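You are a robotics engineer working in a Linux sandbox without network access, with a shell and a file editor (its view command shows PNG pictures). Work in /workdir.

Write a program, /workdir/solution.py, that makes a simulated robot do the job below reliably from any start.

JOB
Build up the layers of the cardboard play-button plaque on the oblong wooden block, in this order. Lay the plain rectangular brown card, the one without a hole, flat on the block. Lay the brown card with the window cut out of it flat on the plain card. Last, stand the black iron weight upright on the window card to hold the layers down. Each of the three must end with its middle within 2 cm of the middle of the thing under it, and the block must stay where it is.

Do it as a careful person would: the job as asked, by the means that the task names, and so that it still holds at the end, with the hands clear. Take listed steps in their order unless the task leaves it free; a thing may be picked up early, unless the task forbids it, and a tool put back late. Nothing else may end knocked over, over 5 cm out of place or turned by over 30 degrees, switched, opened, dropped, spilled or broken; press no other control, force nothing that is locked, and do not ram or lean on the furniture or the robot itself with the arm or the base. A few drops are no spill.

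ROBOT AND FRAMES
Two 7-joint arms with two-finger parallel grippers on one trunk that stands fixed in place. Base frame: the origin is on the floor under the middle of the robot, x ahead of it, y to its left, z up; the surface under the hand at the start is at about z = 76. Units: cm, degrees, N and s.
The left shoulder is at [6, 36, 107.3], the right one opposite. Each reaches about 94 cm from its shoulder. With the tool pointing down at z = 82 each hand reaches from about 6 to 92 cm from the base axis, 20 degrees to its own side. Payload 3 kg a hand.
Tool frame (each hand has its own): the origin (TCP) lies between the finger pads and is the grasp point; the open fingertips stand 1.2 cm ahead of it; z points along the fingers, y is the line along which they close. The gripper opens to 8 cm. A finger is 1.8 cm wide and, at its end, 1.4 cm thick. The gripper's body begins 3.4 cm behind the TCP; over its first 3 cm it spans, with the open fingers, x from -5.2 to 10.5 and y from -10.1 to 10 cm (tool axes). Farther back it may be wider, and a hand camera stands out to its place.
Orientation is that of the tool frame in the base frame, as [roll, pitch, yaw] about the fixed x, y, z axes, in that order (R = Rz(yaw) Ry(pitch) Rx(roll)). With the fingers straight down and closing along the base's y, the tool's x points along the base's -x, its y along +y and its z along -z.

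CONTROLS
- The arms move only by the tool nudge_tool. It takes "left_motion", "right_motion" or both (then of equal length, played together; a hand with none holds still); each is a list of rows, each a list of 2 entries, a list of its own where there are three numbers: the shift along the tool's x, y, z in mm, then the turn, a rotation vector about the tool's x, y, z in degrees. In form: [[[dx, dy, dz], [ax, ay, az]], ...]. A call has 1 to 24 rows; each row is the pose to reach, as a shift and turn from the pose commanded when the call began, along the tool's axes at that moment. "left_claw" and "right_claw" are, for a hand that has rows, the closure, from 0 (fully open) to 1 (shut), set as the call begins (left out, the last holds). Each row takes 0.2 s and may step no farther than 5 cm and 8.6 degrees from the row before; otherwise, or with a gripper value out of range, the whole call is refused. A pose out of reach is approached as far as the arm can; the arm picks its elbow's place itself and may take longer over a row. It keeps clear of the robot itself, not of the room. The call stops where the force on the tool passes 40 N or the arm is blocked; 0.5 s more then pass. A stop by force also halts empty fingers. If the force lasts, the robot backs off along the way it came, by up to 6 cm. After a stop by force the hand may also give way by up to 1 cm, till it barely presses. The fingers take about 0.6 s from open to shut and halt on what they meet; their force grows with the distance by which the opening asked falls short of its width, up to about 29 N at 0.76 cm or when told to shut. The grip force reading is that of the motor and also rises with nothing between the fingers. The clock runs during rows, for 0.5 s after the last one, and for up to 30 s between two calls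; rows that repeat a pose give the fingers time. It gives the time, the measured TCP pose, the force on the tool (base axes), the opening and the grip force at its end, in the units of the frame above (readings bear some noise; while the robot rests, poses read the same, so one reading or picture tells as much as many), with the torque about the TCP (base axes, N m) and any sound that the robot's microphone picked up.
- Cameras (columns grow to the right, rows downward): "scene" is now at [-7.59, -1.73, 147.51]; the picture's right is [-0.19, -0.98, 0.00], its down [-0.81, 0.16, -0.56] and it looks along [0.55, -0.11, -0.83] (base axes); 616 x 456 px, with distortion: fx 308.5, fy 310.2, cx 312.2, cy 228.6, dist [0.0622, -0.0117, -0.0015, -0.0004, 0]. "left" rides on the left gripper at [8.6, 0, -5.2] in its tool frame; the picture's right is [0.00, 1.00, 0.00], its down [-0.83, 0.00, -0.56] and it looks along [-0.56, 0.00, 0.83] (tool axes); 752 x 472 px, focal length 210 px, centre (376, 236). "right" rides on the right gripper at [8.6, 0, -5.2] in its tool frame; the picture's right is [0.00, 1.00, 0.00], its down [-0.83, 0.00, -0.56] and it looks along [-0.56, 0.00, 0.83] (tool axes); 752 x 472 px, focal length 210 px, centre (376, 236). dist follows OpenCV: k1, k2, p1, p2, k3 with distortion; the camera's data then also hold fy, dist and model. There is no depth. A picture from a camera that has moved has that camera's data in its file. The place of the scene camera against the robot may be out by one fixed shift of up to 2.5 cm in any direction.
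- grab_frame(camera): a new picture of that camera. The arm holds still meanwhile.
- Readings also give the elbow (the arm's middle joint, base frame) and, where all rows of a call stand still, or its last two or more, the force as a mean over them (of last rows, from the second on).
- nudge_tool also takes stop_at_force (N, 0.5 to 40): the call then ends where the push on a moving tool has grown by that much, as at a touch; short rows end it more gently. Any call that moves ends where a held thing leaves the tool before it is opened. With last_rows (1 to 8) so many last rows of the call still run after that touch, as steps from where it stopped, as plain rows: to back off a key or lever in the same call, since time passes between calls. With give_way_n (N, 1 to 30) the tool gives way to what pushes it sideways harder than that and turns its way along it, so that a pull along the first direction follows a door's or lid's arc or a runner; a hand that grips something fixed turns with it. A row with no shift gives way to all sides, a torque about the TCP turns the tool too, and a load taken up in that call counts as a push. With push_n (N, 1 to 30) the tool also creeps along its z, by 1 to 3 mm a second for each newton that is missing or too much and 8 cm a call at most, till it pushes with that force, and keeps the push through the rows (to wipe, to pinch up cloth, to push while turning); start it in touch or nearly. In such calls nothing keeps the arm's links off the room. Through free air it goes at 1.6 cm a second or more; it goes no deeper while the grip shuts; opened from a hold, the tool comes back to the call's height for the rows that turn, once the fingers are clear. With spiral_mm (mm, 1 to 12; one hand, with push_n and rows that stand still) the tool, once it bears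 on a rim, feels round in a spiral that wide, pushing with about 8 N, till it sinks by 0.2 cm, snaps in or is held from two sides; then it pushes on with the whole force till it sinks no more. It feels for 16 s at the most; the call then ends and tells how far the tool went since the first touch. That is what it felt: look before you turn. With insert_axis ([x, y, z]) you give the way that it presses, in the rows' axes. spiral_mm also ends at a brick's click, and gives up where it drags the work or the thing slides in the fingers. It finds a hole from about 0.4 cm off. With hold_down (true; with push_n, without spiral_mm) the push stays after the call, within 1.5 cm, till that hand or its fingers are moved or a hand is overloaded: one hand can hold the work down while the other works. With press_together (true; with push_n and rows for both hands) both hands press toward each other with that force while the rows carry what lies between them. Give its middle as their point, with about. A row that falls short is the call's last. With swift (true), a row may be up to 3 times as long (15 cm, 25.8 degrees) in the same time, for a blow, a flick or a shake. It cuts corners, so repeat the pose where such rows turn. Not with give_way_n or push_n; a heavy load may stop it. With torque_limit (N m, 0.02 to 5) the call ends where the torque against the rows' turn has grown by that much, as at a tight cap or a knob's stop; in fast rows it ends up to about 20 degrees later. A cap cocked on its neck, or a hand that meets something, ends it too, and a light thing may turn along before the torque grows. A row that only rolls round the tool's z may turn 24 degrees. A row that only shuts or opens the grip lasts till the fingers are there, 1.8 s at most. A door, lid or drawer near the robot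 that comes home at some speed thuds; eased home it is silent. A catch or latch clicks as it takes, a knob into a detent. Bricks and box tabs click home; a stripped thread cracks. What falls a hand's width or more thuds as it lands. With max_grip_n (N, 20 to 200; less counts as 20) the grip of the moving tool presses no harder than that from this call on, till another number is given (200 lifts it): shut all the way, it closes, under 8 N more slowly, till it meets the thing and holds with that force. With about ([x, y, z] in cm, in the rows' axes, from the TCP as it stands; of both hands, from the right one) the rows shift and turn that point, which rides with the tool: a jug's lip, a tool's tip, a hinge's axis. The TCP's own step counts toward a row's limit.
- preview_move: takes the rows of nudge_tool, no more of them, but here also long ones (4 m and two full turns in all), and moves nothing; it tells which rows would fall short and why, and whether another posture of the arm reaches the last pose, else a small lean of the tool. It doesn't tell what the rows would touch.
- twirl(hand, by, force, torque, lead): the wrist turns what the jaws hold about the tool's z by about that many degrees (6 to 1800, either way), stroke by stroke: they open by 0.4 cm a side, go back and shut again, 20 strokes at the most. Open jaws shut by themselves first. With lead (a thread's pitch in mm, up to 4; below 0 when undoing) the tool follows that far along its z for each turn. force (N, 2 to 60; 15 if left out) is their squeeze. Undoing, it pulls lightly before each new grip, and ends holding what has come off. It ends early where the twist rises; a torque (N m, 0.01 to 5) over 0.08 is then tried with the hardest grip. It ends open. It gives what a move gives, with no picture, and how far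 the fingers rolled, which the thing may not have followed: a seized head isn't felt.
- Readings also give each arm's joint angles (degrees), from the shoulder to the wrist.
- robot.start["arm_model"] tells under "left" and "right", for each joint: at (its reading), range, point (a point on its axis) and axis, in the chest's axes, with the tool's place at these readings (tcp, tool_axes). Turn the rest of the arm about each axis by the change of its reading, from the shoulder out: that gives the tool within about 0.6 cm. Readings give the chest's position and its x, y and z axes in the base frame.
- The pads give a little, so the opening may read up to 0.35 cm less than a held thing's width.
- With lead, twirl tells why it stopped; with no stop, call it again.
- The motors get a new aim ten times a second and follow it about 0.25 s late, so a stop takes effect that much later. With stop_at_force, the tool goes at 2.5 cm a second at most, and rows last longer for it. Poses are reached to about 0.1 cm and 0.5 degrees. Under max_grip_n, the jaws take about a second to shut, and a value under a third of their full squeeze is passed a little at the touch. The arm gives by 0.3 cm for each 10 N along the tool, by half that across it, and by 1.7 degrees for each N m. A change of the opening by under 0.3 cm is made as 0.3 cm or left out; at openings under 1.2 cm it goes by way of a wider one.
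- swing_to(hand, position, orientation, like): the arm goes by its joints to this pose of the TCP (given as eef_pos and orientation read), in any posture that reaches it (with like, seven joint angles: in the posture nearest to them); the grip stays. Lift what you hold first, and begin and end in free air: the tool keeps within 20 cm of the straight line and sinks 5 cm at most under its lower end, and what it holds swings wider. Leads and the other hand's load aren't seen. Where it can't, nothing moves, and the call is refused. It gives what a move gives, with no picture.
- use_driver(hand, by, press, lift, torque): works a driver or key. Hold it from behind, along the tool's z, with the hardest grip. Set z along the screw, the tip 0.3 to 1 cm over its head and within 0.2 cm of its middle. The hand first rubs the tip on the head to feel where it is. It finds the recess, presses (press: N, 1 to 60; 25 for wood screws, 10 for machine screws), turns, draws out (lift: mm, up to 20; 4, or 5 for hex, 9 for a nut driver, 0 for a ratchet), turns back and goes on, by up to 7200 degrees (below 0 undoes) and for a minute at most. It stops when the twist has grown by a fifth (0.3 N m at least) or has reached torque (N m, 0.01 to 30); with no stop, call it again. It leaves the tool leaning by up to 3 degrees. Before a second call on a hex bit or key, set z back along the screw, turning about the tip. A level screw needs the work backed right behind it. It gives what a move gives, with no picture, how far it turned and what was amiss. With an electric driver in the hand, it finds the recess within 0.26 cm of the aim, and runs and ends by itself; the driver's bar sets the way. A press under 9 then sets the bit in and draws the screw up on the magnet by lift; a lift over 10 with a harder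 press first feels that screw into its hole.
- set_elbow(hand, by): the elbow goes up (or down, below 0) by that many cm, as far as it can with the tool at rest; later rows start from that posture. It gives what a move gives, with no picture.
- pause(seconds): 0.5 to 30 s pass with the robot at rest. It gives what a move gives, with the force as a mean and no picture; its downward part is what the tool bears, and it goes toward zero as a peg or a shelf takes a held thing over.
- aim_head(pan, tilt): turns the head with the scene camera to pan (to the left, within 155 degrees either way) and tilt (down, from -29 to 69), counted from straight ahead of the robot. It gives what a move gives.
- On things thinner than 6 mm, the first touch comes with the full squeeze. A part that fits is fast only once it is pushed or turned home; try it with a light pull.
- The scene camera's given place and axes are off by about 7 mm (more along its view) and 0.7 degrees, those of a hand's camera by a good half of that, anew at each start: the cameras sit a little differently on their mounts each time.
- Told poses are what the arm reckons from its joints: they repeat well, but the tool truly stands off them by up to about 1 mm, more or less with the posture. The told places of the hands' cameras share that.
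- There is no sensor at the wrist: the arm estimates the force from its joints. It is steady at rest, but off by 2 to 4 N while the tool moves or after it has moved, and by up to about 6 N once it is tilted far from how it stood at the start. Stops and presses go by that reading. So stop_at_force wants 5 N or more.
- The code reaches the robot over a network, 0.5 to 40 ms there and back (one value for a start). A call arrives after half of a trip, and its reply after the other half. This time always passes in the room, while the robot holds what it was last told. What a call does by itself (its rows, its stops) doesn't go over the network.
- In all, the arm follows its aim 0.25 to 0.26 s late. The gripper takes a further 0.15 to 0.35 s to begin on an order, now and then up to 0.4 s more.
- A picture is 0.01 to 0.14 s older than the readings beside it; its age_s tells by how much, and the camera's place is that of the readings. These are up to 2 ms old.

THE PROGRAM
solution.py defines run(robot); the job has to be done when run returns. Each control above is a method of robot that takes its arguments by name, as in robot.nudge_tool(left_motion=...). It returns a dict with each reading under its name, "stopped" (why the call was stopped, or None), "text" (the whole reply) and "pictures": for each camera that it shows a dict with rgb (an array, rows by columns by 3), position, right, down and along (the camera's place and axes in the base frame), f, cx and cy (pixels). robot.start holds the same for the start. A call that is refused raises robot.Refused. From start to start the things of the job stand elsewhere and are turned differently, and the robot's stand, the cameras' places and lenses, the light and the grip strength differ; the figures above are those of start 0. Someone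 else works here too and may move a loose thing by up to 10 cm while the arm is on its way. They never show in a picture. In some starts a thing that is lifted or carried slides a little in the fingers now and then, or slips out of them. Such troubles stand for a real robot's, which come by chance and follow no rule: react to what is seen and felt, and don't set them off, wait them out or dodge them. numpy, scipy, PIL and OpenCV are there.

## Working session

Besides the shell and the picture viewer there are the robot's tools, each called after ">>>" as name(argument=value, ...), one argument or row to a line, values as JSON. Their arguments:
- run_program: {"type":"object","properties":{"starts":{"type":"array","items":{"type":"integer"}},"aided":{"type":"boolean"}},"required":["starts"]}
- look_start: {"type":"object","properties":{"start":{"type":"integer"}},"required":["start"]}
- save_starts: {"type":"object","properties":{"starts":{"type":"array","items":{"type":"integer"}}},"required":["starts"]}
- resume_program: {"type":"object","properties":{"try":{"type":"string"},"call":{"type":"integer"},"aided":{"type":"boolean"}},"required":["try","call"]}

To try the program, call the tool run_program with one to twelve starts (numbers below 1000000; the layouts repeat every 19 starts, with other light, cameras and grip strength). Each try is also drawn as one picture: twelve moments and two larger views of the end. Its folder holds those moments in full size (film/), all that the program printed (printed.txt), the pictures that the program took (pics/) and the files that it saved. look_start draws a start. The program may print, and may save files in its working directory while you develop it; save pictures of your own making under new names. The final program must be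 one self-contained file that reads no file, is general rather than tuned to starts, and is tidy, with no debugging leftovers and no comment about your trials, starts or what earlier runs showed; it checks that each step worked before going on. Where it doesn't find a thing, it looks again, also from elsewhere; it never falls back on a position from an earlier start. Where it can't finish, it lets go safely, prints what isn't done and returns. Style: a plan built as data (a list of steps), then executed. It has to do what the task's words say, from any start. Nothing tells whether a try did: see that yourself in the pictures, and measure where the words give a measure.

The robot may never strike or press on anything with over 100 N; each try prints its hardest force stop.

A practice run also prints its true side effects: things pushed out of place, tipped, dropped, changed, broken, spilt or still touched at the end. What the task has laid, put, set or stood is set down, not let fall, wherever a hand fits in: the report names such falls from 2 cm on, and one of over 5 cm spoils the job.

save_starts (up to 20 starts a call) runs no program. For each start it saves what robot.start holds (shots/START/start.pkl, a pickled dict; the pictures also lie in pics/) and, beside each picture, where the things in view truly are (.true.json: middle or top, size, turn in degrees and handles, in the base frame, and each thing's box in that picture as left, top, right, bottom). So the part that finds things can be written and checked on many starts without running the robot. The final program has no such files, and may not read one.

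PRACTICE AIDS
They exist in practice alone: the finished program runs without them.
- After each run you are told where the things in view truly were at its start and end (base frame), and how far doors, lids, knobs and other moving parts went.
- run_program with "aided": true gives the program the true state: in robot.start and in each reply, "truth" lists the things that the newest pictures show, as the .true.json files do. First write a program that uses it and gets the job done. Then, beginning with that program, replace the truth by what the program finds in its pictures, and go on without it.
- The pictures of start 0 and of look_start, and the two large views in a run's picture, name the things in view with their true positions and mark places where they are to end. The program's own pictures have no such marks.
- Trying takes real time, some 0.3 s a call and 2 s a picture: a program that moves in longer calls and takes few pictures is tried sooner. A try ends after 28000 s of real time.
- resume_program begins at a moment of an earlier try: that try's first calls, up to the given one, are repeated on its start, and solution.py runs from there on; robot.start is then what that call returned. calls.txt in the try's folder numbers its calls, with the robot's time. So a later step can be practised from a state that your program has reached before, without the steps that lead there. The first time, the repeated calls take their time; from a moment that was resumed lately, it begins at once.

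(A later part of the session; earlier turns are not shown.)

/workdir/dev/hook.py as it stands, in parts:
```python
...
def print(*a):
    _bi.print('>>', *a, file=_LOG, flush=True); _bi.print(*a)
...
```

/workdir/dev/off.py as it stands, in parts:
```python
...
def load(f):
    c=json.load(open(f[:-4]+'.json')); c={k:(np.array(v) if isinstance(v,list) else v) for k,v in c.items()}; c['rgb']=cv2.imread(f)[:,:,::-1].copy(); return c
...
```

```bash
cd /workdir && cut -c1-170 runs/008_start11/log.txt | awk 'NR>=60 && NR<=150'; cat dev/t3.py; cat dev/off.py
```

```text
56 nudg l t71 54.24 0.21 88.55 yaw1.0 Fz -0.7 gap 7.96 0.0  
      see window card 54.24 0.09 79.3 yaw -0.0 s 0.90
>> step: stand the weight on the window card
58 nudg l t72 54.14 0.1 91.94 yaw0.9 Fz -2.2 gap 7.96 0.1  
59 nudg l t75 38.24 46.12 109.98 yaw0.0 Fz -1.3 gap 7.96 0.2  
61 nudg r t78 46.84 -24.56 92.1 yaw-0.1 Fz -0.2 gap 8.0 0.1  
      see iron weight 46.96 -24.44 76.0 yaw 0.0 s 0.97
63 nudg r t81 46.97 -24.46 84.77 yaw-0.1 Fz 0.1 gap 8.0 0.0  
      see iron weight 46.96 -24.49 76.0 yaw 0.0 s 0.73
65 nudg r t83 46.96 -24.5 81.99 yaw-0.1 Fz 0.7 gap 8.0 0.0  
      see iron weight 46.57 -24.81 76.0 yaw 0.0 s -1.50
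67 nudg r t84 46.97 -24.59 94.01 yaw-0.1 Fz -2.3 gap 8.0 0.0  
      see iron weight 46.90 -24.43 76.0 yaw 0.0 s 0.99
>> the iron weight has been moved
>> step: stand the weight on the window card
70 nudg r t85 46.89 -24.42 92.16 yaw-0.1 Fz -1.3 gap 8.0 0.1  
      see iron weight 46.90 -24.48 76.0 yaw 0.0 s 0.99
72 nudg r t89 46.91 -24.53 84.82 yaw0.0 Fz -0.2 gap 8.0 0.0  
      see iron weight 46.94 -24.48 76.0 yaw 0.0 s 0.76
74 nudg r t91 46.93 -24.46 81.93 yaw0.0 Fz 1.7 gap 8.0 0.1  
      see iron weight 46.62 -24.76 76.0 yaw 0.0 s -1.50
76 nudg r t92 46.92 -24.55 94.01 yaw0.0 Fz -1.5 gap 8.0 0.1  
      see iron weight 46.94 -24.48 76.0 yaw 0.0 s 0.99
>> the iron weight has been moved
>> step: stand the weight on the window card
79 nudg r t93 46.93 -24.46 92.23 yaw0.0 Fz -0.9 gap 8.0 0.1  
      see iron weight 46.94 -24.48 76.0 yaw 0.0 s 0.98
81 nudg r t97 46.86 -24.55 84.8 yaw0.0 Fz 0.9 gap 8.0 0.0  
      see iron weight 46.99 -24.48 76.0 yaw 0.0 s 0.80
83 nudg r t98 46.99 -24.46 81.94 yaw0.0 Fz 1.9 gap 8.0 0.1  
      see iron weight 46.68 -24.80 76.0 yaw 0.0 s -1.49
85 nudg r t100 46.95 -24.52 93.95 yaw0.0 Fz -0.1 gap 8.0 0.1  
      see iron weight 46.93 -24.48 76.0 yaw 0.0 s 0.99
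>> the iron weight has been moved
>> step: stand the weight on the window card
88 nudg r t101 46.97 -24.51 92.15 yaw0.0 Fz 0.9 gap 8.0 0.1  
      see iron weight 46.93 -24.43 76.0 yaw 0.0 s 0.98
90 nudg r t104 46.94 -24.49 84.87 yaw-0.1 Fz 0.6 gap 8.0 0.0  
      see iron weight 46.97 -24.47 76.0 yaw 0.0 s 0.82
92 nudg r t106 46.96 -24.41 81.92 yaw0.0 Fz 1.4 gap 8.0 0.0  
      see iron weight 46.67 -24.79 76.0 yaw 0.0 s -1.50
94 nudg r t108 46.97 -24.47 94.01 yaw-0.1 Fz -0.6 gap 8.0 0.0  
      see iron weight 46.85 -24.47 76.0 yaw 0.0 s 0.99
>> the iron weight has been moved
>> step: stand the weight on the window card
97 nudg r t108 46.88 -24.49 92.24 yaw0.3 Fz -0.8 gap 8.0 0.0  
      see iron weight 46.91 -24.47 76.0 yaw 0.0 s 0.98
99 nudg r t112 46.9 -24.47 84.76 yaw-0.2 Fz -1.1 gap 8.0 0.0  
      see iron weight 46.93 -24.52 76.0 yaw 0.0 s 0.79
101 nudg r t114 46.99 -24.56 81.98 yaw0.1 Fz -0.1 gap 8.0 0.0  
      see iron weight 46.86 -24.78 76.0 yaw 0.0 s -1.48
103 nudg r t115 46.91 -24.6 94.01 yaw0.1 Fz -1.6 gap 8.0 0.0  
      see iron weight 46.87 -24.46 76.0 yaw 0.0 s 0.99
>> the iron weight has been moved
>> step: stand the weight on the window card
106 nudg r t116 46.84 -24.48 92.16 yaw0.1 Fz 0.4 gap 8.0 0.1  
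      see iron weight 46.93 -24.46 76.0 yaw 0.0 s 0.98
108 nudg r t120 46.96 -24.48 84.8 yaw0.1 Fz 0.1 gap 8.0 0.1  
      see iron weight 46.97 -24.50 76.0 yaw 0.0 s 0.74
110 nudg r t122 46.93 -24.47 81.98 yaw-0.3 Fz 0.1 gap 8.0 0.1  
      see iron weight 46.75 -24.60 76.0 yaw 0.0 s -1.50
112 nudg r t123 46.94 -24.52 94.01 yaw-0.3 Fz -2.1 gap 8.0 0.0  
      see iron weight 46.91 -24.44 76.0 yaw 0.0 s 0.99
>> the iron weight has been moved
>> step: stand the weight on the window card
115 nudg r t124 46.88 -24.39 92.19 yaw0.1 Fz 0.4 gap 8.0 0.1  
      see iron weight 46.97 -24.44 76.0 yaw 0.0 s 0.98
117 nudg r t128 46.97 -24.41 84.77 yaw-0.4 Fz 0.3 gap 8.0 0.0  
      see iron weight 46.97 -24.48 76.0 yaw 0.0 s 0.80
119 nudg r t130 47.0 -24.53 81.99 yaw0.1 Fz -0.4 gap 8.0 0.0  
      see iron weight 46.75 -24.76 76.0 yaw 0.0 s -1.49
121 nudg r t131 46.88 -24.55 93.99 yaw0.1 Fz -1.7 gap 8.0 0.0  
      see iron weight 46.91 -24.42 76.0 yaw 0.0 s 0.99
>> the iron weight has been moved
>> step: stand the weight on the window card
124 nudg r t132 46.93 -24.45 92.19 yaw0.2 Fz 0.6 gap 8.0 0.1  
      see iron weight 46.96 -24.48 76.0 yaw 0.0 s 0.99
126 nudg r t136 46.97 -24.42 84.81 yaw-0.4 Fz -0.9 gap 8.0 0.1  
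      see iron weight 46.96 -24.48 76.0 yaw 0.0 s 0.79
128 nudg r t138 46.98 -24.56 81.93 yaw0.2 Fz -0.3 gap 8.0 0.1  
      see iron weight 46.74 -24.62 76.0 yaw 0.0 s -1.50
130 nudg r t139 46.94 -24.54 94.07 yaw0.2 Fz -0.6 gap 8.0 0.0  
      see iron weight 46.90 -24.48 76.0 yaw 0.0 s 0.99
>> the iron weight has been moved
>> step: stand the weight on the window card
133 nudg r t140 46.96 -24.52 92.14 yaw-0.3 Fz 2.6 gap 8.0 0.0  
      see iron weight 46.90 -24.48 76.0 yaw 0.0 s 0.98
135 nudg r t143 46.93 -24.46 84.8 yaw0.0 Fz 0.0 gap 8.0 0.2  
      see iron weight 46.95 -24.52 76.0 yaw 0.0 s 0.73
137 nudg r t145 46.95 -24.52 81.96 yaw0.0 Fz 0.1 gap 8.0 0.0  
      see iron weight 46.95 -24.44 76.0 yaw 0.0 s -1.49
exec(open('/workdir/dev/off.py').read())
rows=[]
want={int(a.split(':')[0]):a.split(':')[1] for a in sys.argv[2:]}
for n,h,v,e,hand in replay(sys.argv[1]):
    if n in want:
        v=v(); k=want[n]; t=KEY[k]; p=true_place(e,k); st=p.z>78.5
        f=find_near(v,t,p,3,20,st); print(n,k,p,f)
        a=v.picture['rgb'][:,:,::-1].copy(); c=v.cue(t,st); b=np.dstack([(c[0]*c[1]*255+(1-c[1])*90)]*3).astype('u1'); ti=cv2.applyColorMap((np.clip(v.tint/1.2,0,1)*255).astype('u1'),cv2.COLORMAP_JET)
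        draw(v,t,f,b); u=v.pixels(p.put(np.zeros((1,3))))[0].astype(int); x0=int(np.clip(u[0]-170,0,412)); y0=int(np.clip(u[1]-120,0,212))
        rows.append(np.hstack([i[y0:y0+260,x0:x0+340] for i in (a,b,ti)]))
cv2.imwrite('/workdir/pics/a.png',np.vstack(rows))
import sys,json,glob,os,re
exec(open('/workdir/dev/p1.py').read()+open('/workdir/dev/p2.py').read()+open('/workdir/dev/p3.py').read())
KEY={'B':BLOCK,'P':PLAIN,'W':WINDOW,'G':WEIGHT}
def load(f):
    c=json.load(open(f[:-4]+'.json')); c={k:(np.array(v) if isinstance(v,list) else v) for k,v in c.items()}; c['rgb']=cv2.imread(f)[:,:,::-1].copy(); return c
def replay(run):
    """yields (call number, hand name, view, truth, hand) for each picture of a run"""
    run=glob.glob(f'/workdir/runs/{run}*')[0]; s=int(run.split('start')[-1])
    raw=[json.loads(l) for l in open(run+'/raw.jsonl')]
    pics=[f for f in sorted(glob.glob(run+'/pics/*.png'),key=lambda f:int(os.path.basename(f).split('_')[0])) if not os.path.basename(f).startswith('000')]
    class R: pass
    r=R(); r.start={'pictures':{h:load(f'{run}/pics/000_{h}.png') for h in ('left','right')},'arm_model':{'left':{'point':[[6,36,0]]},'right':{'point':[[6,-36,0]]}}}
    r.start.update(json.load(open(run+'/start.json')) if os.path.exists(run+'/start.json') else {k:v for k,v in __import__('pickle').load(open(f'/workdir/shots/{s}/start.pkl','rb')).items() if k!='pictures'})
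    hands={h:Hand(r,h) for h in ('left','right')}; k=0
    for e in raw:
        if e['name']=='grab_frame':
            pic=load(pics[k]); k+=1
            if e['h']=='scene': yield e['n'],'scene',(lambda pic=pic:View(pic)),e,None; continue
            r.grab_frame=lambda camera,pic=pic:{'pictures':{camera:pic}}
            v=hands[e['h']].look(); yield e['n'],e['h'],(lambda v=v:v),e,hands[e['h']]
        elif 'left_eef_pos' in e:
            for h in hands.values(): h.read(e)
def true_place(e,key):
    t=e['tr'][key]; th=KEY[key]; z=round(t[2]-th.height/2+0.04,1)
    return Place(t[0],t[1],z,t[3]+(90 if key in 'PW' else 0))
def draw(v,thing,p,im,col=(0,0,255)):
    for part in thing.parts+((thing.window,) if thing.window is not None else ()):
        cv2.polylines(im,[cv2.convexHull(v.pixels(p.put(part)).astype('i4'))],True,col)
```

```bash
cd /workdir && python3 dev/t3.py 008_start11 62:G 64:G 66:G; grep -n -B12 -A6 "held up" runs/008_start18/log.txt | cut -c1-200;  grep -n -B8 "has been moved" runs/008_start18/log.txt | cut -c1-200
```

```text
62 G Place(x=46.8, y=-24.5, z=76.0, yaw=-137.0, score=0.0) Place(x=46.95599531862398, y=-24.444004681376015, z=76.0, yaw=0.0, score=0.975006103515625)
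64 G Place(x=46.8, y=-24.5, z=76.0, yaw=-137.0, score=0.0) Place(x=46.943749999999994, y=-24.5, z=76.0, yaw=0.0, score=0.7303179502487183)
66 G Place(x=46.8, y=-24.5, z=76.0, yaw=-137.0, score=0.0) Place(x=46.62499999999999, y=-25.11875, z=76.0, yaw=0.0, score=-1.4894018173217773)
2-2 nudg l t2 44.01 22.03 109.0 yaw0.0 Fz 0.3 gap 8.01 0.1  
3-5 aim_ r t3 43.97 -22.05 109.02 yaw0.0 Fz -0.7 gap 8.01 0.0  
4-      agree wooden block 64.00 -14.95 76.0 yaw 0.0 s 0.98
5-      agree plain card 50.25 -25.10 76.0 yaw 0.0 s 0.97
6-      agree window card 54.20 10.10 76.0 yaw -0.8 s 0.97
7-      agree iron weight 39.55 -22.55 76.0 yaw 0.0 s 0.98
8-7 nudg l t9 37.98 45.93 110.05 yaw0.0 Fz 0.5 gap 8.01 0.0  
9-8 nudg r t12 62.07 -14.91 92.03 yaw0.1 Fz -2.0 gap 8.01 0.2  
10-      see wooden block 64.24 -15.06 76.0 yaw 0.0 s 0.99
11->> step: lay the plain card on the block
12-11 nudg r t17 52.64 -23.03 89.65 yaw-144.2 Fz 0.6 gap 8.01 0.1  
13-12 nudg r t18 51.78 -23.9 89.42 yaw-154.0 Fz -0.8 gap 8.01 0.0  
14:>> trouble: the right hand was held up (out of reach)
15-13 nudg r t19 51.79 -23.94 91.94 yaw-154.0 Fz -0.7 gap 8.01 0.1  
16-14 nudg r t23 44.38 -22.07 108.25 yaw-7.3 Fz -0.1 gap 8.01 0.1  
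17-15 nudg r t24 44.0 -22.01 108.99 yaw0.0 Fz -0.4 gap 8.01 0.1  
18-16 nudg l t26 44.09 21.96 108.77 yaw0.0 Fz -0.3 gap 8.01 0.2  
19-19 aim_ r t27 44.01 -21.99 108.98 yaw-0.1 Fz -1.4 gap 8.01 0.1  
20-      agree wooden block 63.90 -15.05 76.0 yaw 0.0 s 0.98
117->> step: stand the weight on the window card
118-112 nudg r t111 64.15 -14.96 89.0 yaw0.0 Fz -0.9 gap 7.96 0.1  
119-113 nudg r t113 42.04 -10.41 92.16 yaw0.0 Fz -0.4 gap 7.96 0.0  
120-      see iron weight 41.93 -10.00 76.0 yaw 0.0 s 0.99
121-115 nudg r t117 41.94 -9.9 84.77 yaw0.0 Fz 1.5 gap 7.96 0.1  {'G': [42.9, -18.6, 79.6, 98.0, 0]}
122-      see iron weight 40.76 -15.62 76.0 yaw 0.0 s -0.16
123-117 nudg r t118 41.91 -9.89 94.1 yaw0.1 Fz -1.5 gap 7.96 0.1  
124-      see iron weight 42.97 -18.50 76.0 yaw 0.0 s 0.99
125:>> the iron weight has been moved
```

View /workdir/pics/a.png

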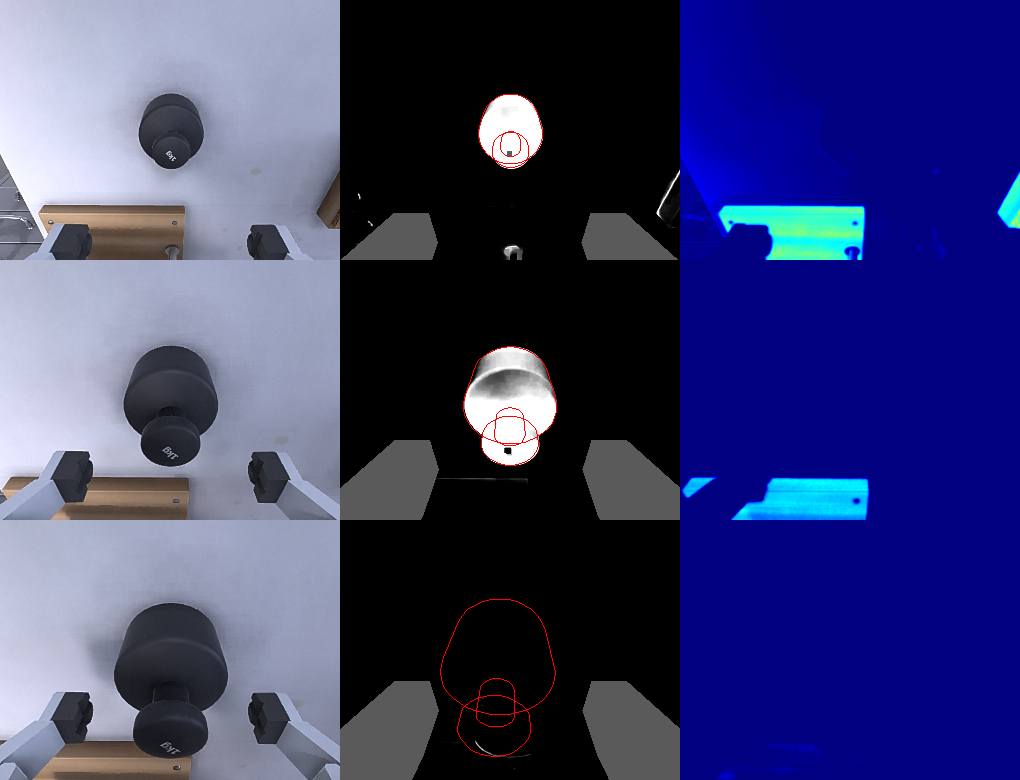

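```bash
cd /workdir && python3 - <<'E'
import json
s=json.load(open('runs/008_start18/start.json'))
for h in ('left','right'): print(h, s['arm_model'][h]['range'], s['arm_model'][h]['at'])
for l in open('runs/008_start18/raw.jsonl'):
    e=json.loads(l)
    if 8<=e['n']<=14: print(e['n'],e['name'],e.get('right_joint angles'),e.get('right_eef_pos'),e.get('right_orientation'),e.get('right_elbow'), {k:v for k,v in e.items() if e['name']=='preview_move' and k not in('tr',)})
E
sed -n 20,60p runs/008_start18/log.txt | cut -c1-160; cat runs/008_start18/calls.txt | sed -n 9,13p | cut -c1-700; cat tab.py; python3 tab.py
```

```text
left [[-164.0, 164.0], [-99.0, 99.0], [-164.0, 164.0], [6.0, 174.0], [-164.0, 164.0], [-33.0, 179.0], [-209.0, 119.0]] [22.64, -4.39, 5.06, 123.6, 0.44, 60.8, 27.47]
right [[-164.0, 164.0], [-99.0, 99.0], [-164.0, 164.0], [6.0, 174.0], [-164.0, 164.0], [-33.0, 179.0], [-209.0, 119.0]] [7.42, -20.95, 6.44, 142.75, 2.71, 57.97, 12.02]
8 nudge_tool [10.2, 19.8, 10.9, 116.0, -5.3, 44.6, 24.1] [62.07, -14.91, 92.03] [180.0, 0.0, -179.9] [23.79, -31.21, 134.31] {}
9 grab_frame None None None None {}
10 preview_move None None None None {'n': 10, 'name': 'preview_move', 'h': 'right', 'fresh': ['P', 'W', 'G', 'B'], 'stopped': None, 'every row is in reach': ''}
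11 nudge_tool [98.7, 47.3, -83.0, 135.6, 60.9, 56.7, 118.8] [52.64, -23.03, 89.65] [-180.0, -0.2, 35.8] [10.5, -11.1, 128.0] {}
12 nudge_tool [99.3, 98.7, -96.2, 135.2, 91.8, 100.6, 118.7] [51.78, -23.9, 89.42] [-179.9, 0.1, 26.0] [9.0, -3.71, 103.39] {}
13 nudge_tool [99.3, 92.0, -98.0, 134.7, 85.8, 97.2, 118.5] [51.79, -23.94, 91.94] [-179.8, 0.1, 26.0] [8.9, -3.5, 107.39] {}
14 nudge_tool [119.9, 65.8, -119.4, 137.5, 52.6, 90.3, -16.8] [44.38, -22.07, 108.25] [179.9, -0.2, 172.7] [-1.29, -8.88, 123.89] {}
      agree wooden block 63.90 -15.05 76.0 yaw 0.0 s 0.98
      agree plain card 50.15 -25.10 76.0 yaw 0.0 s 0.97
      agree window card 54.10 10.00 76.0 yaw -0.8 s 0.97
      agree iron weight 39.55 -22.65 76.0 yaw 0.0 s 0.99
21 nudg l t33 38.02 46.07 110.01 yaw0.0 Fz -0.2 gap 8.01 0.1  
22 nudg r t35 61.84 -15.03 92.08 yaw-0.1 Fz 0.0 gap 8.01 0.0  
      see wooden block 64.20 -14.99 76.0 yaw 0.0 s 0.99
>> step: lay the plain card on the block
24 preview right hand would fall short: row 3, 4, 5 (row 3: joint 2, 7 at its end (1 is at the shoulder); short by 2.2 cm
25 preview right hand would fall short: row 3, 4, 5, 6 (row 3: joint 2, 7 at its end (1 is at the shoulder); short by 2.2
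26 preview right hand would fall short: row 3, 4, 5 (row 3: joint 7 at its end (1 is at the shoulder); short by 0.4 cm an
27 preview right hand would fall short: row 3, 4, 5, 6 (row 3: joint 7 at its end (1 is at the shoulder); short by 0.4 cm
28 preview right hand would fall short: row 3, 4, 5, 6 (row 3: joint 2, 7 at its end (1 is at the shoulder); short by 2.5
29 preview right hand would fall short: row 3, 4, 5, 6 (row 3: joint 7 at its end (1 is at the shoulder); short by 0.5 cm
30 preview right hand would fall short: row 3, 4, 5 (row 3: joint 2, 7 at its end (1 is at the shoulder); short by 2.0 cm
31 preview right hand would fall short: row 3, 4, 5 (row 3: joint 7 at its end (1 is at the shoulder); short by 0.4 cm an
32 preview right hand would fall short: row 3, 4, 5 (row 3: joint 2, 7 at its end (1 is at the shoulder); short by 2.5 cm
33 preview right hand would fall short: row 3, 4, 5 (row 3: joint 7 at its end (1 is at the shoulder); short by 0.5 cm an
34 preview right hand would fall short: row 3, 4, 5, 6 (row 3: joint 2, 7 at its end (1 is at the shoulder); short by 2.0
35 preview right hand would fall short: row 3, 4, 5, 6 (row 3: joint 7 at its end (1 is at the shoulder); short by 0.4 cm
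36 preview right hand would fall short: row 3, 4, 5 (row 3: joint 2, 7 at its end (1 is at the shoulder); short by 1.8 cm
37 preview right hand would fall short: row 3, 4, 5 (row 3: joint 7 at its end (1 is at the shoulder); short by 0.4 cm an
38 preview right hand would fall short: row 3, 4, 5, 6 (row 3: joint 2, 7 at its end (1 is at the shoulder); short by 1.8
39 preview right hand would fall short: row 3, 4, 5, 6 (row 3: joint 7 at its end (1 is at the shoulder); short by 0.4 cm
40 nudg r t39 38.03 -46.08 109.89 yaw0.1 Fz -0.9 gap 8.01 0.0  
41 preview left hand would fall short: row 3, 4, 5, 6 (row 3: the arm would meet the other arm; short by 7.7 cm and 93.0 
42 preview left hand would fall short: row 2, 3, 4, 5, 6 (row 2: the arm would meet the other arm; short by 2.7 cm and 6.
43 preview left hand would fall short: row 3, 4, 5 (row 3: the arm would meet the other arm; short by 7.7 cm and 92.0 deg
44 preview left hand would fall short: row 3, 4, 5, 6 (row 3: the arm would meet the other arm; short by 7.7 cm and 92.0 
45 preview left hand would fall short: row 3, 4, 5, 6 (row 3: joint 2, 7 at its end (1 is at the shoulder); short by 24.4
46 preview left hand would fall short: row 3, 4, 5, 6 (row 3: joint 2, 7 at its end (1 is at the shoulder); short by 24.4
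47 preview left hand would fall short: row 3, 4, 5 (row 3: the arm would meet the other arm; short by 7.6 cm and 91.0 deg
48 preview left hand would fall short: row 3, 4, 5, 6 (row 3: joint 2, 7 at its end (1 is at the shoulder); short by 24.4
>> setting the iron weight aside
50 nudg r t41 39.56 -22.7 92.1 yaw-0.1 Fz -0.1 gap 8.01 0.1  
      see plain card 50.15 -25.10 76.0 yaw 0.8 s 0.97
      see window card 54.20 9.90 76.0 yaw -0.8 s 0.96
      see iron weight 39.55 -22.86 76.0 yaw 0.0 s 0.99
52 nudg r t45 39.55 -22.88 84.85 yaw-0.1 Fz -0.2 gap 8.01 0.1  
      see iron weight 39.59 -22.86 76.0 yaw 0.0 s 0.99
54 nudg r t47 39.62 -22.77 82.05 yaw-0.1 Fz -0.6 gap 8.01 0.0  
9 11.6 s grab_frame
10 11.9 s preview_move
11 16.6 s nudge_tool
12 18.0 s nudge_tool
13 18.7 s nudge_tool
import json,pickle,glob
for s in range(19):
    d=pickle.load(open(f'shots/{s}/start.pkl','rb'))
    th={}
    for c in ['scene','left','right']:
        for t in json.load(open(f'shots/{s}/pics/000_{c}.true.json'))['things']:
            if 'centre' in t: th[t['name']]=t
    print('---',s,d['left_eef_pos'],d['right_eef_pos'],d['head pan, tilt'] if 'head pan, tilt' in d else '', d['left_orientation'],d['right_orientation'])
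    for n,t in th.items():
        if 'size' in t: print('   ',n,t['centre'],t['size'],t['yaw'],t.get('foot_top_z'))
        else: print('   ',n,t['centre'])
--- 0 [58.4, 23.05, 99.76] [47.39, -20.98, 106.43] [-11.1, 55.8] [-180.0, 0.0, 179.9] [-179.9, 0.0, 180.0]
    cardboard blank [44.0, -6.6, 76.1] [7.5, 10.8, 0.3] -90.0 [76.0, 76.3]
    window card [54.0, 20.0, 76.1] [7.1, 10.8, 0.3] -90.0 [76.0, 76.3]
    iron weight [59.5, -24.6, 79.6] [6.2, 6.2, 7.2] -158.0 [76.0, 83.2]
    press-out ring [68.8, 11.0, 77.5] [12.6, 12.6, 3.0] -90.0 [76.0, 79.0]
    press screw [75.0, -37.5, 100.0]
    wooden plinth [64.0, -5.0, 77.5] [13.0, 7.0, 3.0] 0.0 [76.0, 79.0]
    press yoke [76.5, -37.5, 87.0]
    press platen [76.5, -37.5, 84.4]
    board clip [76.5, 51.4, 77.6]
    clipboard [86.0, 41.5, 76.8] [24.0, 34.7, 1.7] 44.0 [76.0, 77.7]
    glue jar lid [87.5, -3.5, 81.7] [6.0, 5.9, 1.3] -80.0 [81.0, 82.3]
    glue jar [87.5, -3.5, 79.0] [6.4, 6.4, 6.0] -80.0 [76.0, 82.0]
--- 1 [59.73, 22.08, 99.27] [49.71, -20.25, 100.52] [-1.6, 52.2] [180.0, 0.0, 180.0] [-180.0, 0.0, -180.0]
    cardboard blank [32.8, -18.4, 76.1] [7.5, 10.8, 0.3] -90.0 [76.0, 76.3]
    window card [44.0, 15.0, 76.1] [7.1, 10.8, 0.3] -90.0 [76.0, 76.3]
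    iron weight [46.1, -20.3, 79.6] [6.2, 6.2, 7.2] -34.0 [76.0, 83.2]
    wooden plinth [54.0, -10.0, 77.5] [13.0, 7.0, 3.0] 0.0 [76.0, 79.0]
    press screw [65.0, -42.5, 100.0]
    press-out ring [58.8, 6.0, 77.5] [12.6, 12.6, 3.0] -90.0 [76.0, 79.0]
    press yoke [66.5, -42.5, 87.0]
    clipboard [76.0, 36.5, 76.8] [24.0, 34.7, 1.7] 44.0 [76.0, 77.7]
    press platen [66.5, -42.5, 84.4]
    board clip [66.5, 46.4, 77.6]
    glue brush [80.1, -18.4, 84.8] [1.6, 1.0, 17.8] 60.0 [76.5, 93.1]
    glue jar lid [77.5, -8.5, 81.7] [6.0, 5.9, 1.3] -80.0 [81.0, 82.3]
    glue brush pot [78.5, -17.5, 80.2] [5.4, 5.4, 8.5] -90.0 [76.0, 84.5]
    glue jar [77.5, -8.5, 79.0] [6.4, 6.4, 6.0] -80.0 [76.0, 82.0]
--- 2 [51.39, 20.1, 106.62] [50.57, -19.78, 103.88] [8.6, 45.3] [180.0, 0.0, 179.9] [179.9, 0.0, -180.0]
    cardboard blank [54.0, -6.1, 76.1] [7.5, 10.8, 0.3] -90.0 [76.0, 76.3]
    window card [59.0, 20.0, 76.1] [7.1, 10.8, 0.3] -90.0 [76.0, 76.3]
    iron weight [55.8, -24.1, 79.6] [6.2, 6.2, 7.2] -104.0 [76.0, 83.2]
    press screw [80.0, -37.5, 100.0]
    wooden plinth [69.0, -5.0, 77.5] [13.0, 7.0, 3.0] 0.0 [76.0, 79.0]
    press-out ring [73.8, 11.0, 77.5] [12.6, 12.6, 3.0] -90.0 [76.0, 79.0]
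    press yoke [81.5, -37.5, 87.0]
    press platen [81.5, -37.5, 84.4]
--- 3 [57.09, 25.83, 104.13] [52.43, -30.16, 106.43] [0.8, 60.0] [-180.0, 0.0, 180.0] [180.0, 0.0, -179.9]
    cardboard blank [40.0, -12.7, 76.1] [7.5, 10.8, 0.3] -90.0 [76.0, 76.3]
    window card [49.0, 20.0, 76.1] [7.1, 10.8, 0.3] -90.0 [76.0, 76.3]
    iron weight [57.0, -29.3, 79.6] [6.2, 6.2, 7.2] -98.0 [76.0, 83.2]
    press screw [70.0, -37.5, 100.0]
    press yoke [71.5, -37.5, 87.0]
    press platen [71.5, -37.5, 84.4]
    press-out ring [63.8, 11.0, 77.5] [12.6, 12.6, 3.0] -90.0 [76.0, 79.0]
    wooden plinth [59.0, -5.0, 77.5] [13.0, 7.0, 3.0] 0.0 [76.0, 79.0]
    board clip [71.5, 51.4, 77.6]
    clipboard [81.0, 41.5, 76.8] [24.0, 34.7, 1.7] 44.0 [76.0, 77.7]
    glue brush [85.1, -13.5, 84.8] [1.6, 1.0, 17.8] 60.0 [76.5, 93.1]
    glue jar lid [82.5, -3.5, 81.7] [6.0, 5.9, 1.3] -80.0 [81.0, 82.3]
    glue brush pot [83.5, -12.5, 80.2] [5.4, 5.4, 8.5] -90.0 [76.0, 84.5]
--- 4 [46.78, 29.63, 105.46] [51.36, -20.67, 103.66] [-16.2, 39.1] [180.0, 0.1, 180.0] [-180.0, 0.0, 180.0]
    cardboard blank [54.6, 11.9, 76.1] [7.5, 10.8, 0.3] -90.0 [76.0, 76.3]
    window card [64.0, 20.0, 76.1] [7.1, 10.8, 0.3] -90.0 [76.0, 76.3]
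    iron weight [50.2, -20.9, 79.6] [6.2, 6.2, 7.2] -137.0 [76.0, 83.2]
    press screw [85.0, -37.5, 100.0]
    wooden plinth [74.0, -5.0, 77.5] [13.0, 7.0, 3.0] 0.0 [76.0, 79.0]
    press yoke [86.5, -37.5, 87.0]
    press platen [86.5, -37.5, 84.4]
--- 5 [60.97, 31.52, 105.62] [64.15, -23.54, 98.13] [7.4, 52.4] [-180.0, 0.0, 179.9] [-180.0, 0.0, 180.0]
    cardboard blank [49.4, 1.4, 76.1] [7.5, 10.8, 0.3] -90.0 [76.0, 76.3]
    window card [59.0, 20.0, 76.1] [7.1, 10.8, 0.3] -90.0 [76.0, 76.3]
    iron weight [54.4, -16.5, 79.6] [6.2, 6.2, 7.2] 143.0 [76.0, 83.2]
    press screw [80.0, -37.5, 100.0]
    press yoke [81.5, -37.5, 87.0]
    press platen [81.5, -37.5, 84.4]
    wooden plinth [69.0, -5.0, 77.5] [13.0, 7.0, 3.0] 0.0 [76.0, 79.0]
    glue brush [95.1, -13.5, 84.8] [1.6, 1.0, 17.8] 60.0 [76.5, 93.1]
    glue brush pot [93.5, -12.5, 80.2] [5.4, 5.4, 8.5] -90.0 [76.0, 84.5]
    press-out ring [73.8, 11.0, 77.5] [12.6, 12.6, 3.0] -90.0 [76.0, 79.0]
    glue jar lid [92.5, -3.5, 81.7] [6.0, 5.9, 1.3] -80.0 [81.0, 82.3]
    glue jar [92.5, -3.5, 79.0] [6.4, 6.4, 6.0] -80.0 [76.0, 82.0]
    board clip [81.5, 51.4, 77.6]
    hot-melt stick [105.1, -20.2, 85.1]
--- 6 [58.28, 32.23, 101.91] [49.86, -17.89, 107.1] [15.2, 59.4] [180.0, 0.0, -180.0] [180.0, 0.0, -179.9]
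    cardboard blank [36.2, 14.8, 76.1] [7.5, 10.8, 0.3] -90.0 [76.0, 76.3]
    window card [49.0, 20.0, 76.1] [7.1, 10.8, 0.3] -90.0 [76.0, 76.3]
    iron weight [41.3, -14.1, 79.6] [6.2, 6.2, 7.2] 87.0 [76.0, 83.2]
    press screw [70.0, -37.5, 100.0]
    press-out ring [63.8, 11.0, 77.5] [12.6, 12.6, 3.0] -90.0 [76.0, 79.0]
    wooden plinth [59.0, -5.0, 77.5] [13.0, 7.0, 3.0] 0.0 [76.0, 79.0]
    board clip [71.5, 51.4, 77.6]
    press yoke [71.5, -37.5, 87.0]
    clipboard [81.0, 41.5, 76.8] [24.0, 34.7, 1.7] 44.0 [76.0, 77.7]
    press platen [71.5, -37.5, 84.4]
    glue brush [85.1, -13.5, 84.8] [1.6, 1.0, 17.8] 60.0 [76.5, 93.1]
    glue jar lid [82.5, -3.5, 81.7] [6.0, 5.9, 1.3] -80.0 [81.0, 82.3]
    glue brush pot [83.5, -12.5, 80.2] [5.4, 5.4, 8.5] -90.0 [76.0, 84.5]
--- 7 [60.66, 11.93, 98.76] [57.72, -26.48, 106.02] [2.1, 46.7] [-180.0, -0.1, -180.0] [-180.0, 0.0, 179.7]
    cardboard blank [46.5, -15.9, 76.1] [7.5, 10.8, 0.3] -90.0 [76.0, 76.3]
    window card [54.0, 15.0, 76.1] [7.1, 10.8, 0.3] -90.0 [76.0, 76.3]
    iron weight [52.5, -33.7, 79.6] [6.2, 6.2, 7.2] -38.0 [76.0, 83.2]
    press-out ring [68.8, 6.0, 77.5] [12.6, 12.6, 3.0] -90.0 [76.0, 79.0]
    press screw [75.0, -42.5, 100.0]
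    wooden plinth [64.0, -10.0, 77.5] [13.0, 7.0, 3.0] 0.0 [76.0, 79.0]
    press yoke [76.5, -42.5, 87.0]
    press platen [76.5, -42.5, 84.4]
    glue jar lid [87.5, -8.5, 81.7] [6.0, 5.9, 1.3] -80.0 [81.0, 82.3]
    glue jar [87.5, -8.5, 79.0] [6.4, 6.4, 6.0] -80.0 [76.0, 82.0]
    glue brush [90.1, -18.5, 84.8] [1.6, 1.0, 17.8] 60.0 [76.5, 93.1]
    glue brush pot [88.5, -17.5, 80.2] [5.4, 5.4, 8.5] -90.0 [76.0, 84.5]
    clipboard [86.0, 36.5, 76.8] [24.0, 34.7, 1.7] 44.0 [76.0, 77.7]
    board clip [76.5, 46.4, 77.6]
--- 8 [64.32, 18.11, 103.58] [48.35, -25.23, 106.91] [-18.4, 48.3] [-180.0, 0.1, 180.0] [180.0, 0.0, -180.0]
    cardboard blank [41.3, -16.9, 76.1] [7.5, 10.8, 0.3] -90.0 [76.0, 76.3]
    window card [49.0, 15.0, 76.1] [7.1, 10.8, 0.3] -90.0 [76.0, 76.3]
    iron weight [37.8, -29.1, 79.6] [6.2, 6.2, 7.2] 4.0 [76.0, 83.2]
    press screw [70.0, -42.5, 100.0]
    press-out ring [63.8, 6.0, 77.5] [12.6, 12.6, 3.0] -90.0 [76.0, 79.0]
    wooden plinth [59.0, -10.0, 77.5] [13.0, 7.0, 3.0] 0.0 [76.0, 79.0]
    press yoke [71.5, -42.5, 87.0]
    press platen [71.5, -42.5, 84.4]
    clipboard [81.0, 36.5, 76.8] [24.0, 34.7, 1.7] 44.0 [76.0, 77.7]
    glue jar lid [82.5, -8.5, 81.7] [6.0, 5.9, 1.3] -80.0 [81.0, 82.3]
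    board clip [71.5, 46.4, 77.6]
    glue jar [82.5, -8.5, 79.0] [6.4, 6.4, 6.0] -80.0 [76.0, 82.0]
    glue brush [85.1, -18.5, 84.8] [1.6, 1.0, 17.8] 60.0 [76.5, 93.1]
--- 9 [53.62, 17.45, 102.21] [49.43, -25.36, 101.18] [-11.1, 39.8] [-180.0, 0.1, 180.0] [180.0, 0.0, -180.0]
    cardboard blank [44.4, -4.7, 76.1] [7.5, 10.8, 0.3] -90.0 [76.0, 76.3]
    window card [49.0, 10.0, 76.1] [7.1, 10.8, 0.3] -90.0 [76.0, 76.3]
    iron weight [45.2, -29.7, 79.6] [6.2, 6.2, 7.2] 141.0 [76.0, 83.2]
    wooden plinth [59.0, -15.0, 77.5] [13.0, 7.0, 3.0] 0.0 [76.0, 79.0]
    press screw [70.0, -47.5, 100.0]
    press-out ring [63.8, 1.0, 77.5] [12.6, 12.6, 3.0] -90.0 [76.0, 79.0]
    press yoke [71.5, -47.5, 87.0]
    press platen [71.5, -47.5, 84.4]
    board clip [71.5, 41.4, 77.6]
    glue brush [85.1, -23.5, 84.8] [1.6, 1.0, 17.8] 60.0 [76.5, 93.1]
    glue jar lid [82.5, -13.5, 81.7] [6.0, 5.9, 1.3] -80.0 [81.0, 82.3]
    clipboard [81.0, 31.5, 76.8] [24.0, 34.7, 1.7] 44.0 [76.0, 77.7]
    glue brush pot [83.5, -22.5, 80.2] [5.4, 5.4, 8.5] -90.0 [76.0, 84.5]
    glue jar [82.5, -13.5, 79.0] [6.4, 6.4, 6.0] -80.0 [76.0, 82.0]
--- 10 [60.81, 25.6, 97.87] [54.38, -33.04, 99.58] [-16.4, 57.7] [-180.0, 0.0, 180.0] [-180.0, 0.0, -180.0]
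    cardboard blank [42.1, 6.3, 76.1] [7.5, 10.8, 0.3] -90.0 [76.0, 76.3]
    window card [54.0, 10.0, 76.1] [7.1, 10.8, 0.3] -90.0 [76.0, 76.3]
    iron weight [51.2, -35.5, 79.6] [6.2, 6.2, 7.2] -134.0 [76.0, 83.2]
    press screw [75.0, -47.5, 100.0]
    press yoke [76.5, -47.5, 87.0]
    board clip [76.5, 41.4, 77.6]
    wooden plinth [64.0, -15.0, 77.5] [13.0, 7.0, 3.0] 0.0 [76.0, 79.0]
    press platen [76.5, -47.5, 84.4]
    press-out ring [68.8, 1.0, 77.5] [12.6, 12.6, 3.0] -90.0 [76.0, 79.0]
    clipboard [86.0, 31.5, 76.8] [24.0, 34.7, 1.7] 44.0 [76.0, 77.7]
    glue brush [90.1, -23.4, 84.8] [1.6, 1.0, 17.8] 60.0 [76.5, 93.1]
    glue brush pot [88.5, -22.5, 80.2] [5.4, 5.4, 8.5] -90.0 [76.0, 84.5]
    glue jar lid [87.5, -13.5, 81.7] [6.0, 5.9, 1.3] -80.0 [81.0, 82.3]
    glue jar [87.5, -13.5, 79.0] [6.4, 6.4, 6.0] -80.0 [76.0, 82.0]
--- 11 [45.02, 28.77, 101.55] [47.98, -7.33, 102.05] [-13.6, 57.6] [-180.0, -0.1, -180.0] [180.0, 0.0, -180.0]
    cardboard blank [32.8, 24.2, 76.1] [7.5, 10.8, 0.3] -90.0 [76.0, 76.3]
    window card [44.0, 25.0, 76.1] [7.1, 10.8, 0.3] -90.0 [76.0, 76.3]
    iron weight [46.8, -24.5, 79.6] [6.2, 6.2, 7.2] -137.0 [76.0, 83.2]
    wooden plinth [54.0, 0.0, 77.5] [13.0, 7.0, 3.0] 0.0 [76.0, 79.0]
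    press screw [65.0, -32.5, 100.0]
    press-out ring [58.8, 16.0, 77.5] [12.6, 12.6, 3.0] -90.0 [76.0, 79.0]
    press yoke [66.5, -32.5, 87.0]
    press platen [66.5, -32.5, 84.4]
    glue brush [80.1, -8.5, 84.8] [1.6, 1.0, 17.8] 60.0 [76.5, 93.1]
    glue jar lid [77.5, 1.5, 81.7] [6.0, 5.9, 1.3] -80.0 [81.0, 82.3]
    glue brush pot [78.5, -7.5, 80.2] [5.4, 5.4, 8.5] -90.0 [76.0, 84.5]
    glue jar [77.5, 1.5, 79.0] [6.4, 6.4, 6.0] -80.0 [76.0, 82.0]
    board clip [66.5, 56.4, 77.6]
    clipboard [76.0, 46.5, 76.8] [24.0, 34.7, 1.7] 44.0 [76.0, 77.7]
--- 12 [53.13, 34.49, 103.25] [58.27, -13.12, 97.75] [-6.6, 47.3] [180.0, 0.0, 180.0] [-180.0, 0.1, 179.9]
    cardboard blank [47.0, 23.7, 76.1] [7.5, 10.8, 0.3] -90.0 [76.0, 76.3]
    window card [59.0, 20.0, 76.1] [7.1, 10.8, 0.3] -90.0 [76.0, 76.3]
    iron weight [57.6, -9.9, 79.6] [6.2, 6.2, 7.2] -95.0 [76.0, 83.2]
    wooden plinth [69.0, -5.0, 77.5] [13.0, 7.0, 3.0] 0.0 [76.0, 79.0]
    press screw [80.0, -37.5, 100.0]
    press-out ring [73.8, 11.0, 77.5] [12.6, 12.6, 3.0] -90.0 [76.0, 79.0]
    press yoke [81.5, -37.5, 87.0]
    press platen [81.5, -37.5, 84.4]
    glue jar lid [92.5, -3.5, 81.7] [6.0, 5.9, 1.3] -80.0 [81.0, 82.3]
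    glue brush [95.1, -13.5, 84.8] [1.6, 1.0, 17.8] 60.0 [76.5, 93.1]
    glue brush pot [93.5, -12.5, 80.2] [5.4, 5.4, 8.5] -90.0 [76.0, 84.5]
    glue jar [92.5, -3.5, 79.0] [6.4, 6.4, 6.0] -80.0 [76.0, 82.0]
    board clip [81.5, 51.4, 77.6]
--- 13 [48.08, 19.84, 97.09] [63.73, -17.41, 100.91] [19.7, 60.9] [180.0, 0.0, 179.9] [180.0, 0.0, 180.0]
    cardboard blank [42.9, 0.9, 76.1] [7.5, 10.8, 0.3] -90.0 [76.0, 76.3]
    window card [54.0, 15.0, 76.1] [7.1, 10.8, 0.3] -90.0 [76.0, 76.3]
    iron weight [39.9, -11.9, 79.6] [6.2, 6.2, 7.2] 115.0 [76.0, 83.2]
    wooden plinth [64.0, -10.0, 77.5] [13.0, 7.0, 3.0] 0.0 [76.0, 79.0]
    press screw [75.0, -42.5, 100.0]
    glue brush [90.1, -18.5, 84.8] [1.6, 1.0, 17.8] 60.0 [76.5, 93.1]
    press yoke [76.5, -42.5, 87.0]
    glue jar lid [87.5, -8.5, 81.7] [6.0, 5.9, 1.3] -80.0 [81.0, 82.3]
    press-out ring [68.8, 6.0, 77.5] [12.6, 12.6, 3.0] -90.0 [76.0, 79.0]
    press platen [76.5, -42.5, 84.4]
    glue brush pot [88.5, -17.5, 80.2] [5.4, 5.4, 8.5] -90.0 [76.0, 84.5]
    glue jar [87.5, -8.5, 79.0] [6.4, 6.4, 6.0] -80.0 [76.0, 82.0]
    hot-melt stick [100.1, -25.2, 85.1]
    hot glue gun [100.0, -20.0, 80.6] [19.3, 5.7, 9.4] 90.0 [75.8, 85.3]
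--- 14 [54.71, 30.16, 105.41] [56.58, -18.35, 96.69] [8.4, 47.4] [180.0, 0.1, 179.9] [180.0, 0.0, 180.0]
    cardboard blank [51.5, 11.9, 76.1] [7.5, 10.8, 0.3] -90.0 [76.0, 76.3]
    window card [59.0, 20.0, 76.1] [7.1, 10.8, 0.3] -90.0 [76.0, 76.3]
    iron weight [59.6, -25.9, 79.6] [6.2, 6.2, 7.2] 118.0 [76.0, 83.2]
    wooden plinth [69.0, -5.0, 77.5] [13.0, 7.0, 3.0] 0.0 [76.0, 79.0]
    press screw [80.0, -37.5, 100.0]
    press yoke [81.5, -37.5, 87.0]
    press platen [81.5, -37.5, 84.4]
    press-out ring [73.8, 11.0, 77.5] [12.6, 12.6, 3.0] -90.0 [76.0, 79.0]
    glue brush [95.1, -13.5, 84.8] [1.6, 1.0, 17.8] 60.0 [76.5, 93.1]
    glue brush pot [93.5, -12.5, 80.2] [5.4, 5.4, 8.5] -90.0 [76.0, 84.5]
    glue jar lid [92.5, -3.5, 81.7] [6.0, 5.9, 1.3] -80.0 [81.0, 82.3]
    glue jar [92.5, -3.5, 79.0] [6.4, 6.4, 6.0] -80.0 [76.0, 82.0]
    board clip [81.5, 51.4, 77.6]
--- 15 [55.7, 28.98, 96.78] [47.95, -23.17, 103.28] [-16.5, 46.8] [180.0, 0.0, -180.0] [180.0, 0.0, 179.9]
    cardboard blank [37.9, -7.5, 76.1] [7.5, 10.8, 0.3] -90.0 [76.0, 76.3]
    window card [44.0, 20.0, 76.1] [7.1, 10.8, 0.3] -90.0 [76.0, 76.3]
    iron weight [52.0, -27.2, 79.6] [6.2, 6.2, 7.2] 139.0 [76.0, 83.2]
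    press screw [65.0, -37.5, 100.0]
    press-out ring [58.8, 11.0, 77.5] [12.6, 12.6, 3.0] -90.0 [76.0, 79.0]
    press yoke [66.5, -37.5, 87.0]
    press platen [66.5, -37.5, 84.4]
    board clip [66.5, 51.4, 77.6]
    clipboard [76.0, 41.5, 76.8] [24.0, 34.7, 1.7] 44.0 [76.0, 77.7]
    wooden plinth [54.0, -5.0, 77.5] [13.0, 7.0, 3.0] 0.0 [76.0, 79.0]
    glue brush [80.1, -13.5, 84.8] [1.6, 1.0, 17.8] 60.0 [76.5, 93.1]
    glue brush pot [78.5, -12.5, 80.2] [5.4, 5.4, 8.5] -90.0 [76.0, 84.5]
    glue jar lid [77.5, -3.5, 81.7] [6.0, 5.9, 1.3] -80.0 [81.0, 82.3]
    glue jar [77.5, -3.5, 79.0] [6.4, 6.4, 6.0] -80.0 [76.0, 82.0]
--- 16 [57.66, 27.65, 106.65] [59.42, -34.9, 100.63] [7.2, 47.7] [180.0, 0.0, -179.9] [-180.0, 0.0, -180.0]
    cardboard blank [57.5, -16.2, 76.1] [7.5, 10.8, 0.3] -90.0 [76.0, 76.3]
    window card [54.0, 20.0, 76.1] [7.1, 10.8, 0.3] -90.0 [76.0, 76.3]
    iron weight [59.6, -28.5, 79.6] [6.2, 6.2, 7.2] 143.0 [76.0, 83.2]
    press screw [75.0, -37.5, 100.0]
    press yoke [76.5, -37.5, 87.0]
    press platen [76.5, -37.5, 84.4]
    press-out ring [68.8, 11.0, 77.5] [12.6, 12.6, 3.0] -90.0 [76.0, 79.0]
    wooden plinth [64.0, -5.0, 77.5] [13.0, 7.0, 3.0] 0.0 [76.0, 79.0]
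    glue brush [90.1, -13.5, 84.8] [1.6, 1.0, 17.8] 60.0 [76.5, 93.1]
    board clip [76.5, 51.4, 77.6]
    glue brush pot [88.5, -12.5, 80.2] [5.4, 5.4, 8.5] -90.0 [76.0, 84.5]
    clipboard [86.0, 41.5, 76.8] [24.0, 34.7, 1.7] 44.0 [76.0, 77.7]
--- 17 [47.29, 24.41, 104.09] [58.64, -20.98, 106.39] [6.2, 37.2] [180.0, 0.1, 179.9] [180.0, 0.0, 180.0]
    cardboard blank [49.3, -1.8, 76.1] [7.5, 10.8, 0.3] -90.0 [76.0, 76.3]
    window card [59.0, 25.0, 76.1] [7.1, 10.8, 0.3] -90.0 [76.0, 76.3]
    iron weight [56.6, -25.2, 79.6] [6.2, 6.2, 7.2] -105.0 [76.0, 83.2]
    press screw [80.0, -32.5, 100.0]
    press yoke [81.5, -32.5, 87.0]
    press platen [81.5, -32.5, 84.4]
    wooden plinth [69.0, 0.0, 77.5] [13.0, 7.0, 3.0] 0.0 [76.0, 79.0]
    press-out ring [73.8, 16.0, 77.5] [12.6, 12.6, 3.0] -90.0 [76.0, 79.0]
    glue brush [95.1, -8.5, 84.8] [1.6, 1.0, 17.8] 60.0 [76.5, 93.1]
--- 18 [52.11, 11.68, 107.2] [46.99, -25.64, 105.75] [-1.6, 55.4] [-180.0, 0.0, -180.0] [180.0, 0.1, -180.0]
    cardboard blank [50.2, -25.1, 76.1] [7.5, 10.8, 0.3] -90.0 [76.0, 76.3]
    window card [54.0, 10.0, 76.1] [7.1, 10.8, 0.3] -90.0 [76.0, 76.3]
    iron weight [39.5, -22.8, 79.6] [6.2, 6.2, 7.2] 99.0 [76.0, 83.2]
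    wooden plinth [64.0, -15.0, 77.5] [13.0, 7.0, 3.0] 0.0 [76.0, 79.0]
    press-out ring [68.8, 1.0, 77.5] [12.6, 12.6, 3.0] -90.0 [76.0, 79.0]
    press screw [75.0, -47.5, 100.0]
    press yoke [76.5, -47.5, 87.0]
    press platen [76.5, -47.5, 84.4]
```

```bash
cd /workdir && python3 - <<'E'
import json,glob,numpy as np
s=json.load(open('runs/008_start18/start.json'))
for h in ('left','right'): print(h, s['arm_model'][h]['axis'][-1], s['arm_model'][h]['axis'][0], s['arm_model'][h]['point'][0])
for h,sy in (('left',36),('right',-36)):
    R=[]
    for f in glob.glob('runs/00[678]*/raw.jsonl'):
        if 'start18' in f: continue
        for l in open(f):
            e=json.loads(l)
            if h+'_eef_pos' in e:
                p=e[h+'_eef_pos']; yaw=(e[h+'_orientation'][2])%360-180
                R.append((np.degrees(np.arctan2(p[1]-sy,p[0]-6)),yaw,e[h+'_joint angles'][6]))
    R=np.array(R); A=np.c_[R[:,:2],np.ones(len(R))]; c=np.linalg.lstsq(A,R[:,2],rcond=None)[0]; print(h,c,np.abs(A@c-R[:,2]).max(),R[:,1].min(),R[:,1].max())
E
```

```text
left [0.0003, -0.0002, 1.0] [0.0, 0.0, -1.0] [6.0, 36.0, 0.0]
right [0.0022, 0.0004, -1.0] [0.0, 0.0, 1.0] [6.0, -36.0, 0.0]
left [-1.04966099  1.58141828  6.51863295] 44.07681989296328 -5.0 1.0
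right [0.92615466 0.16180326 6.45271169] 71.43349358370808 -0.5 2.6999999999999886
```

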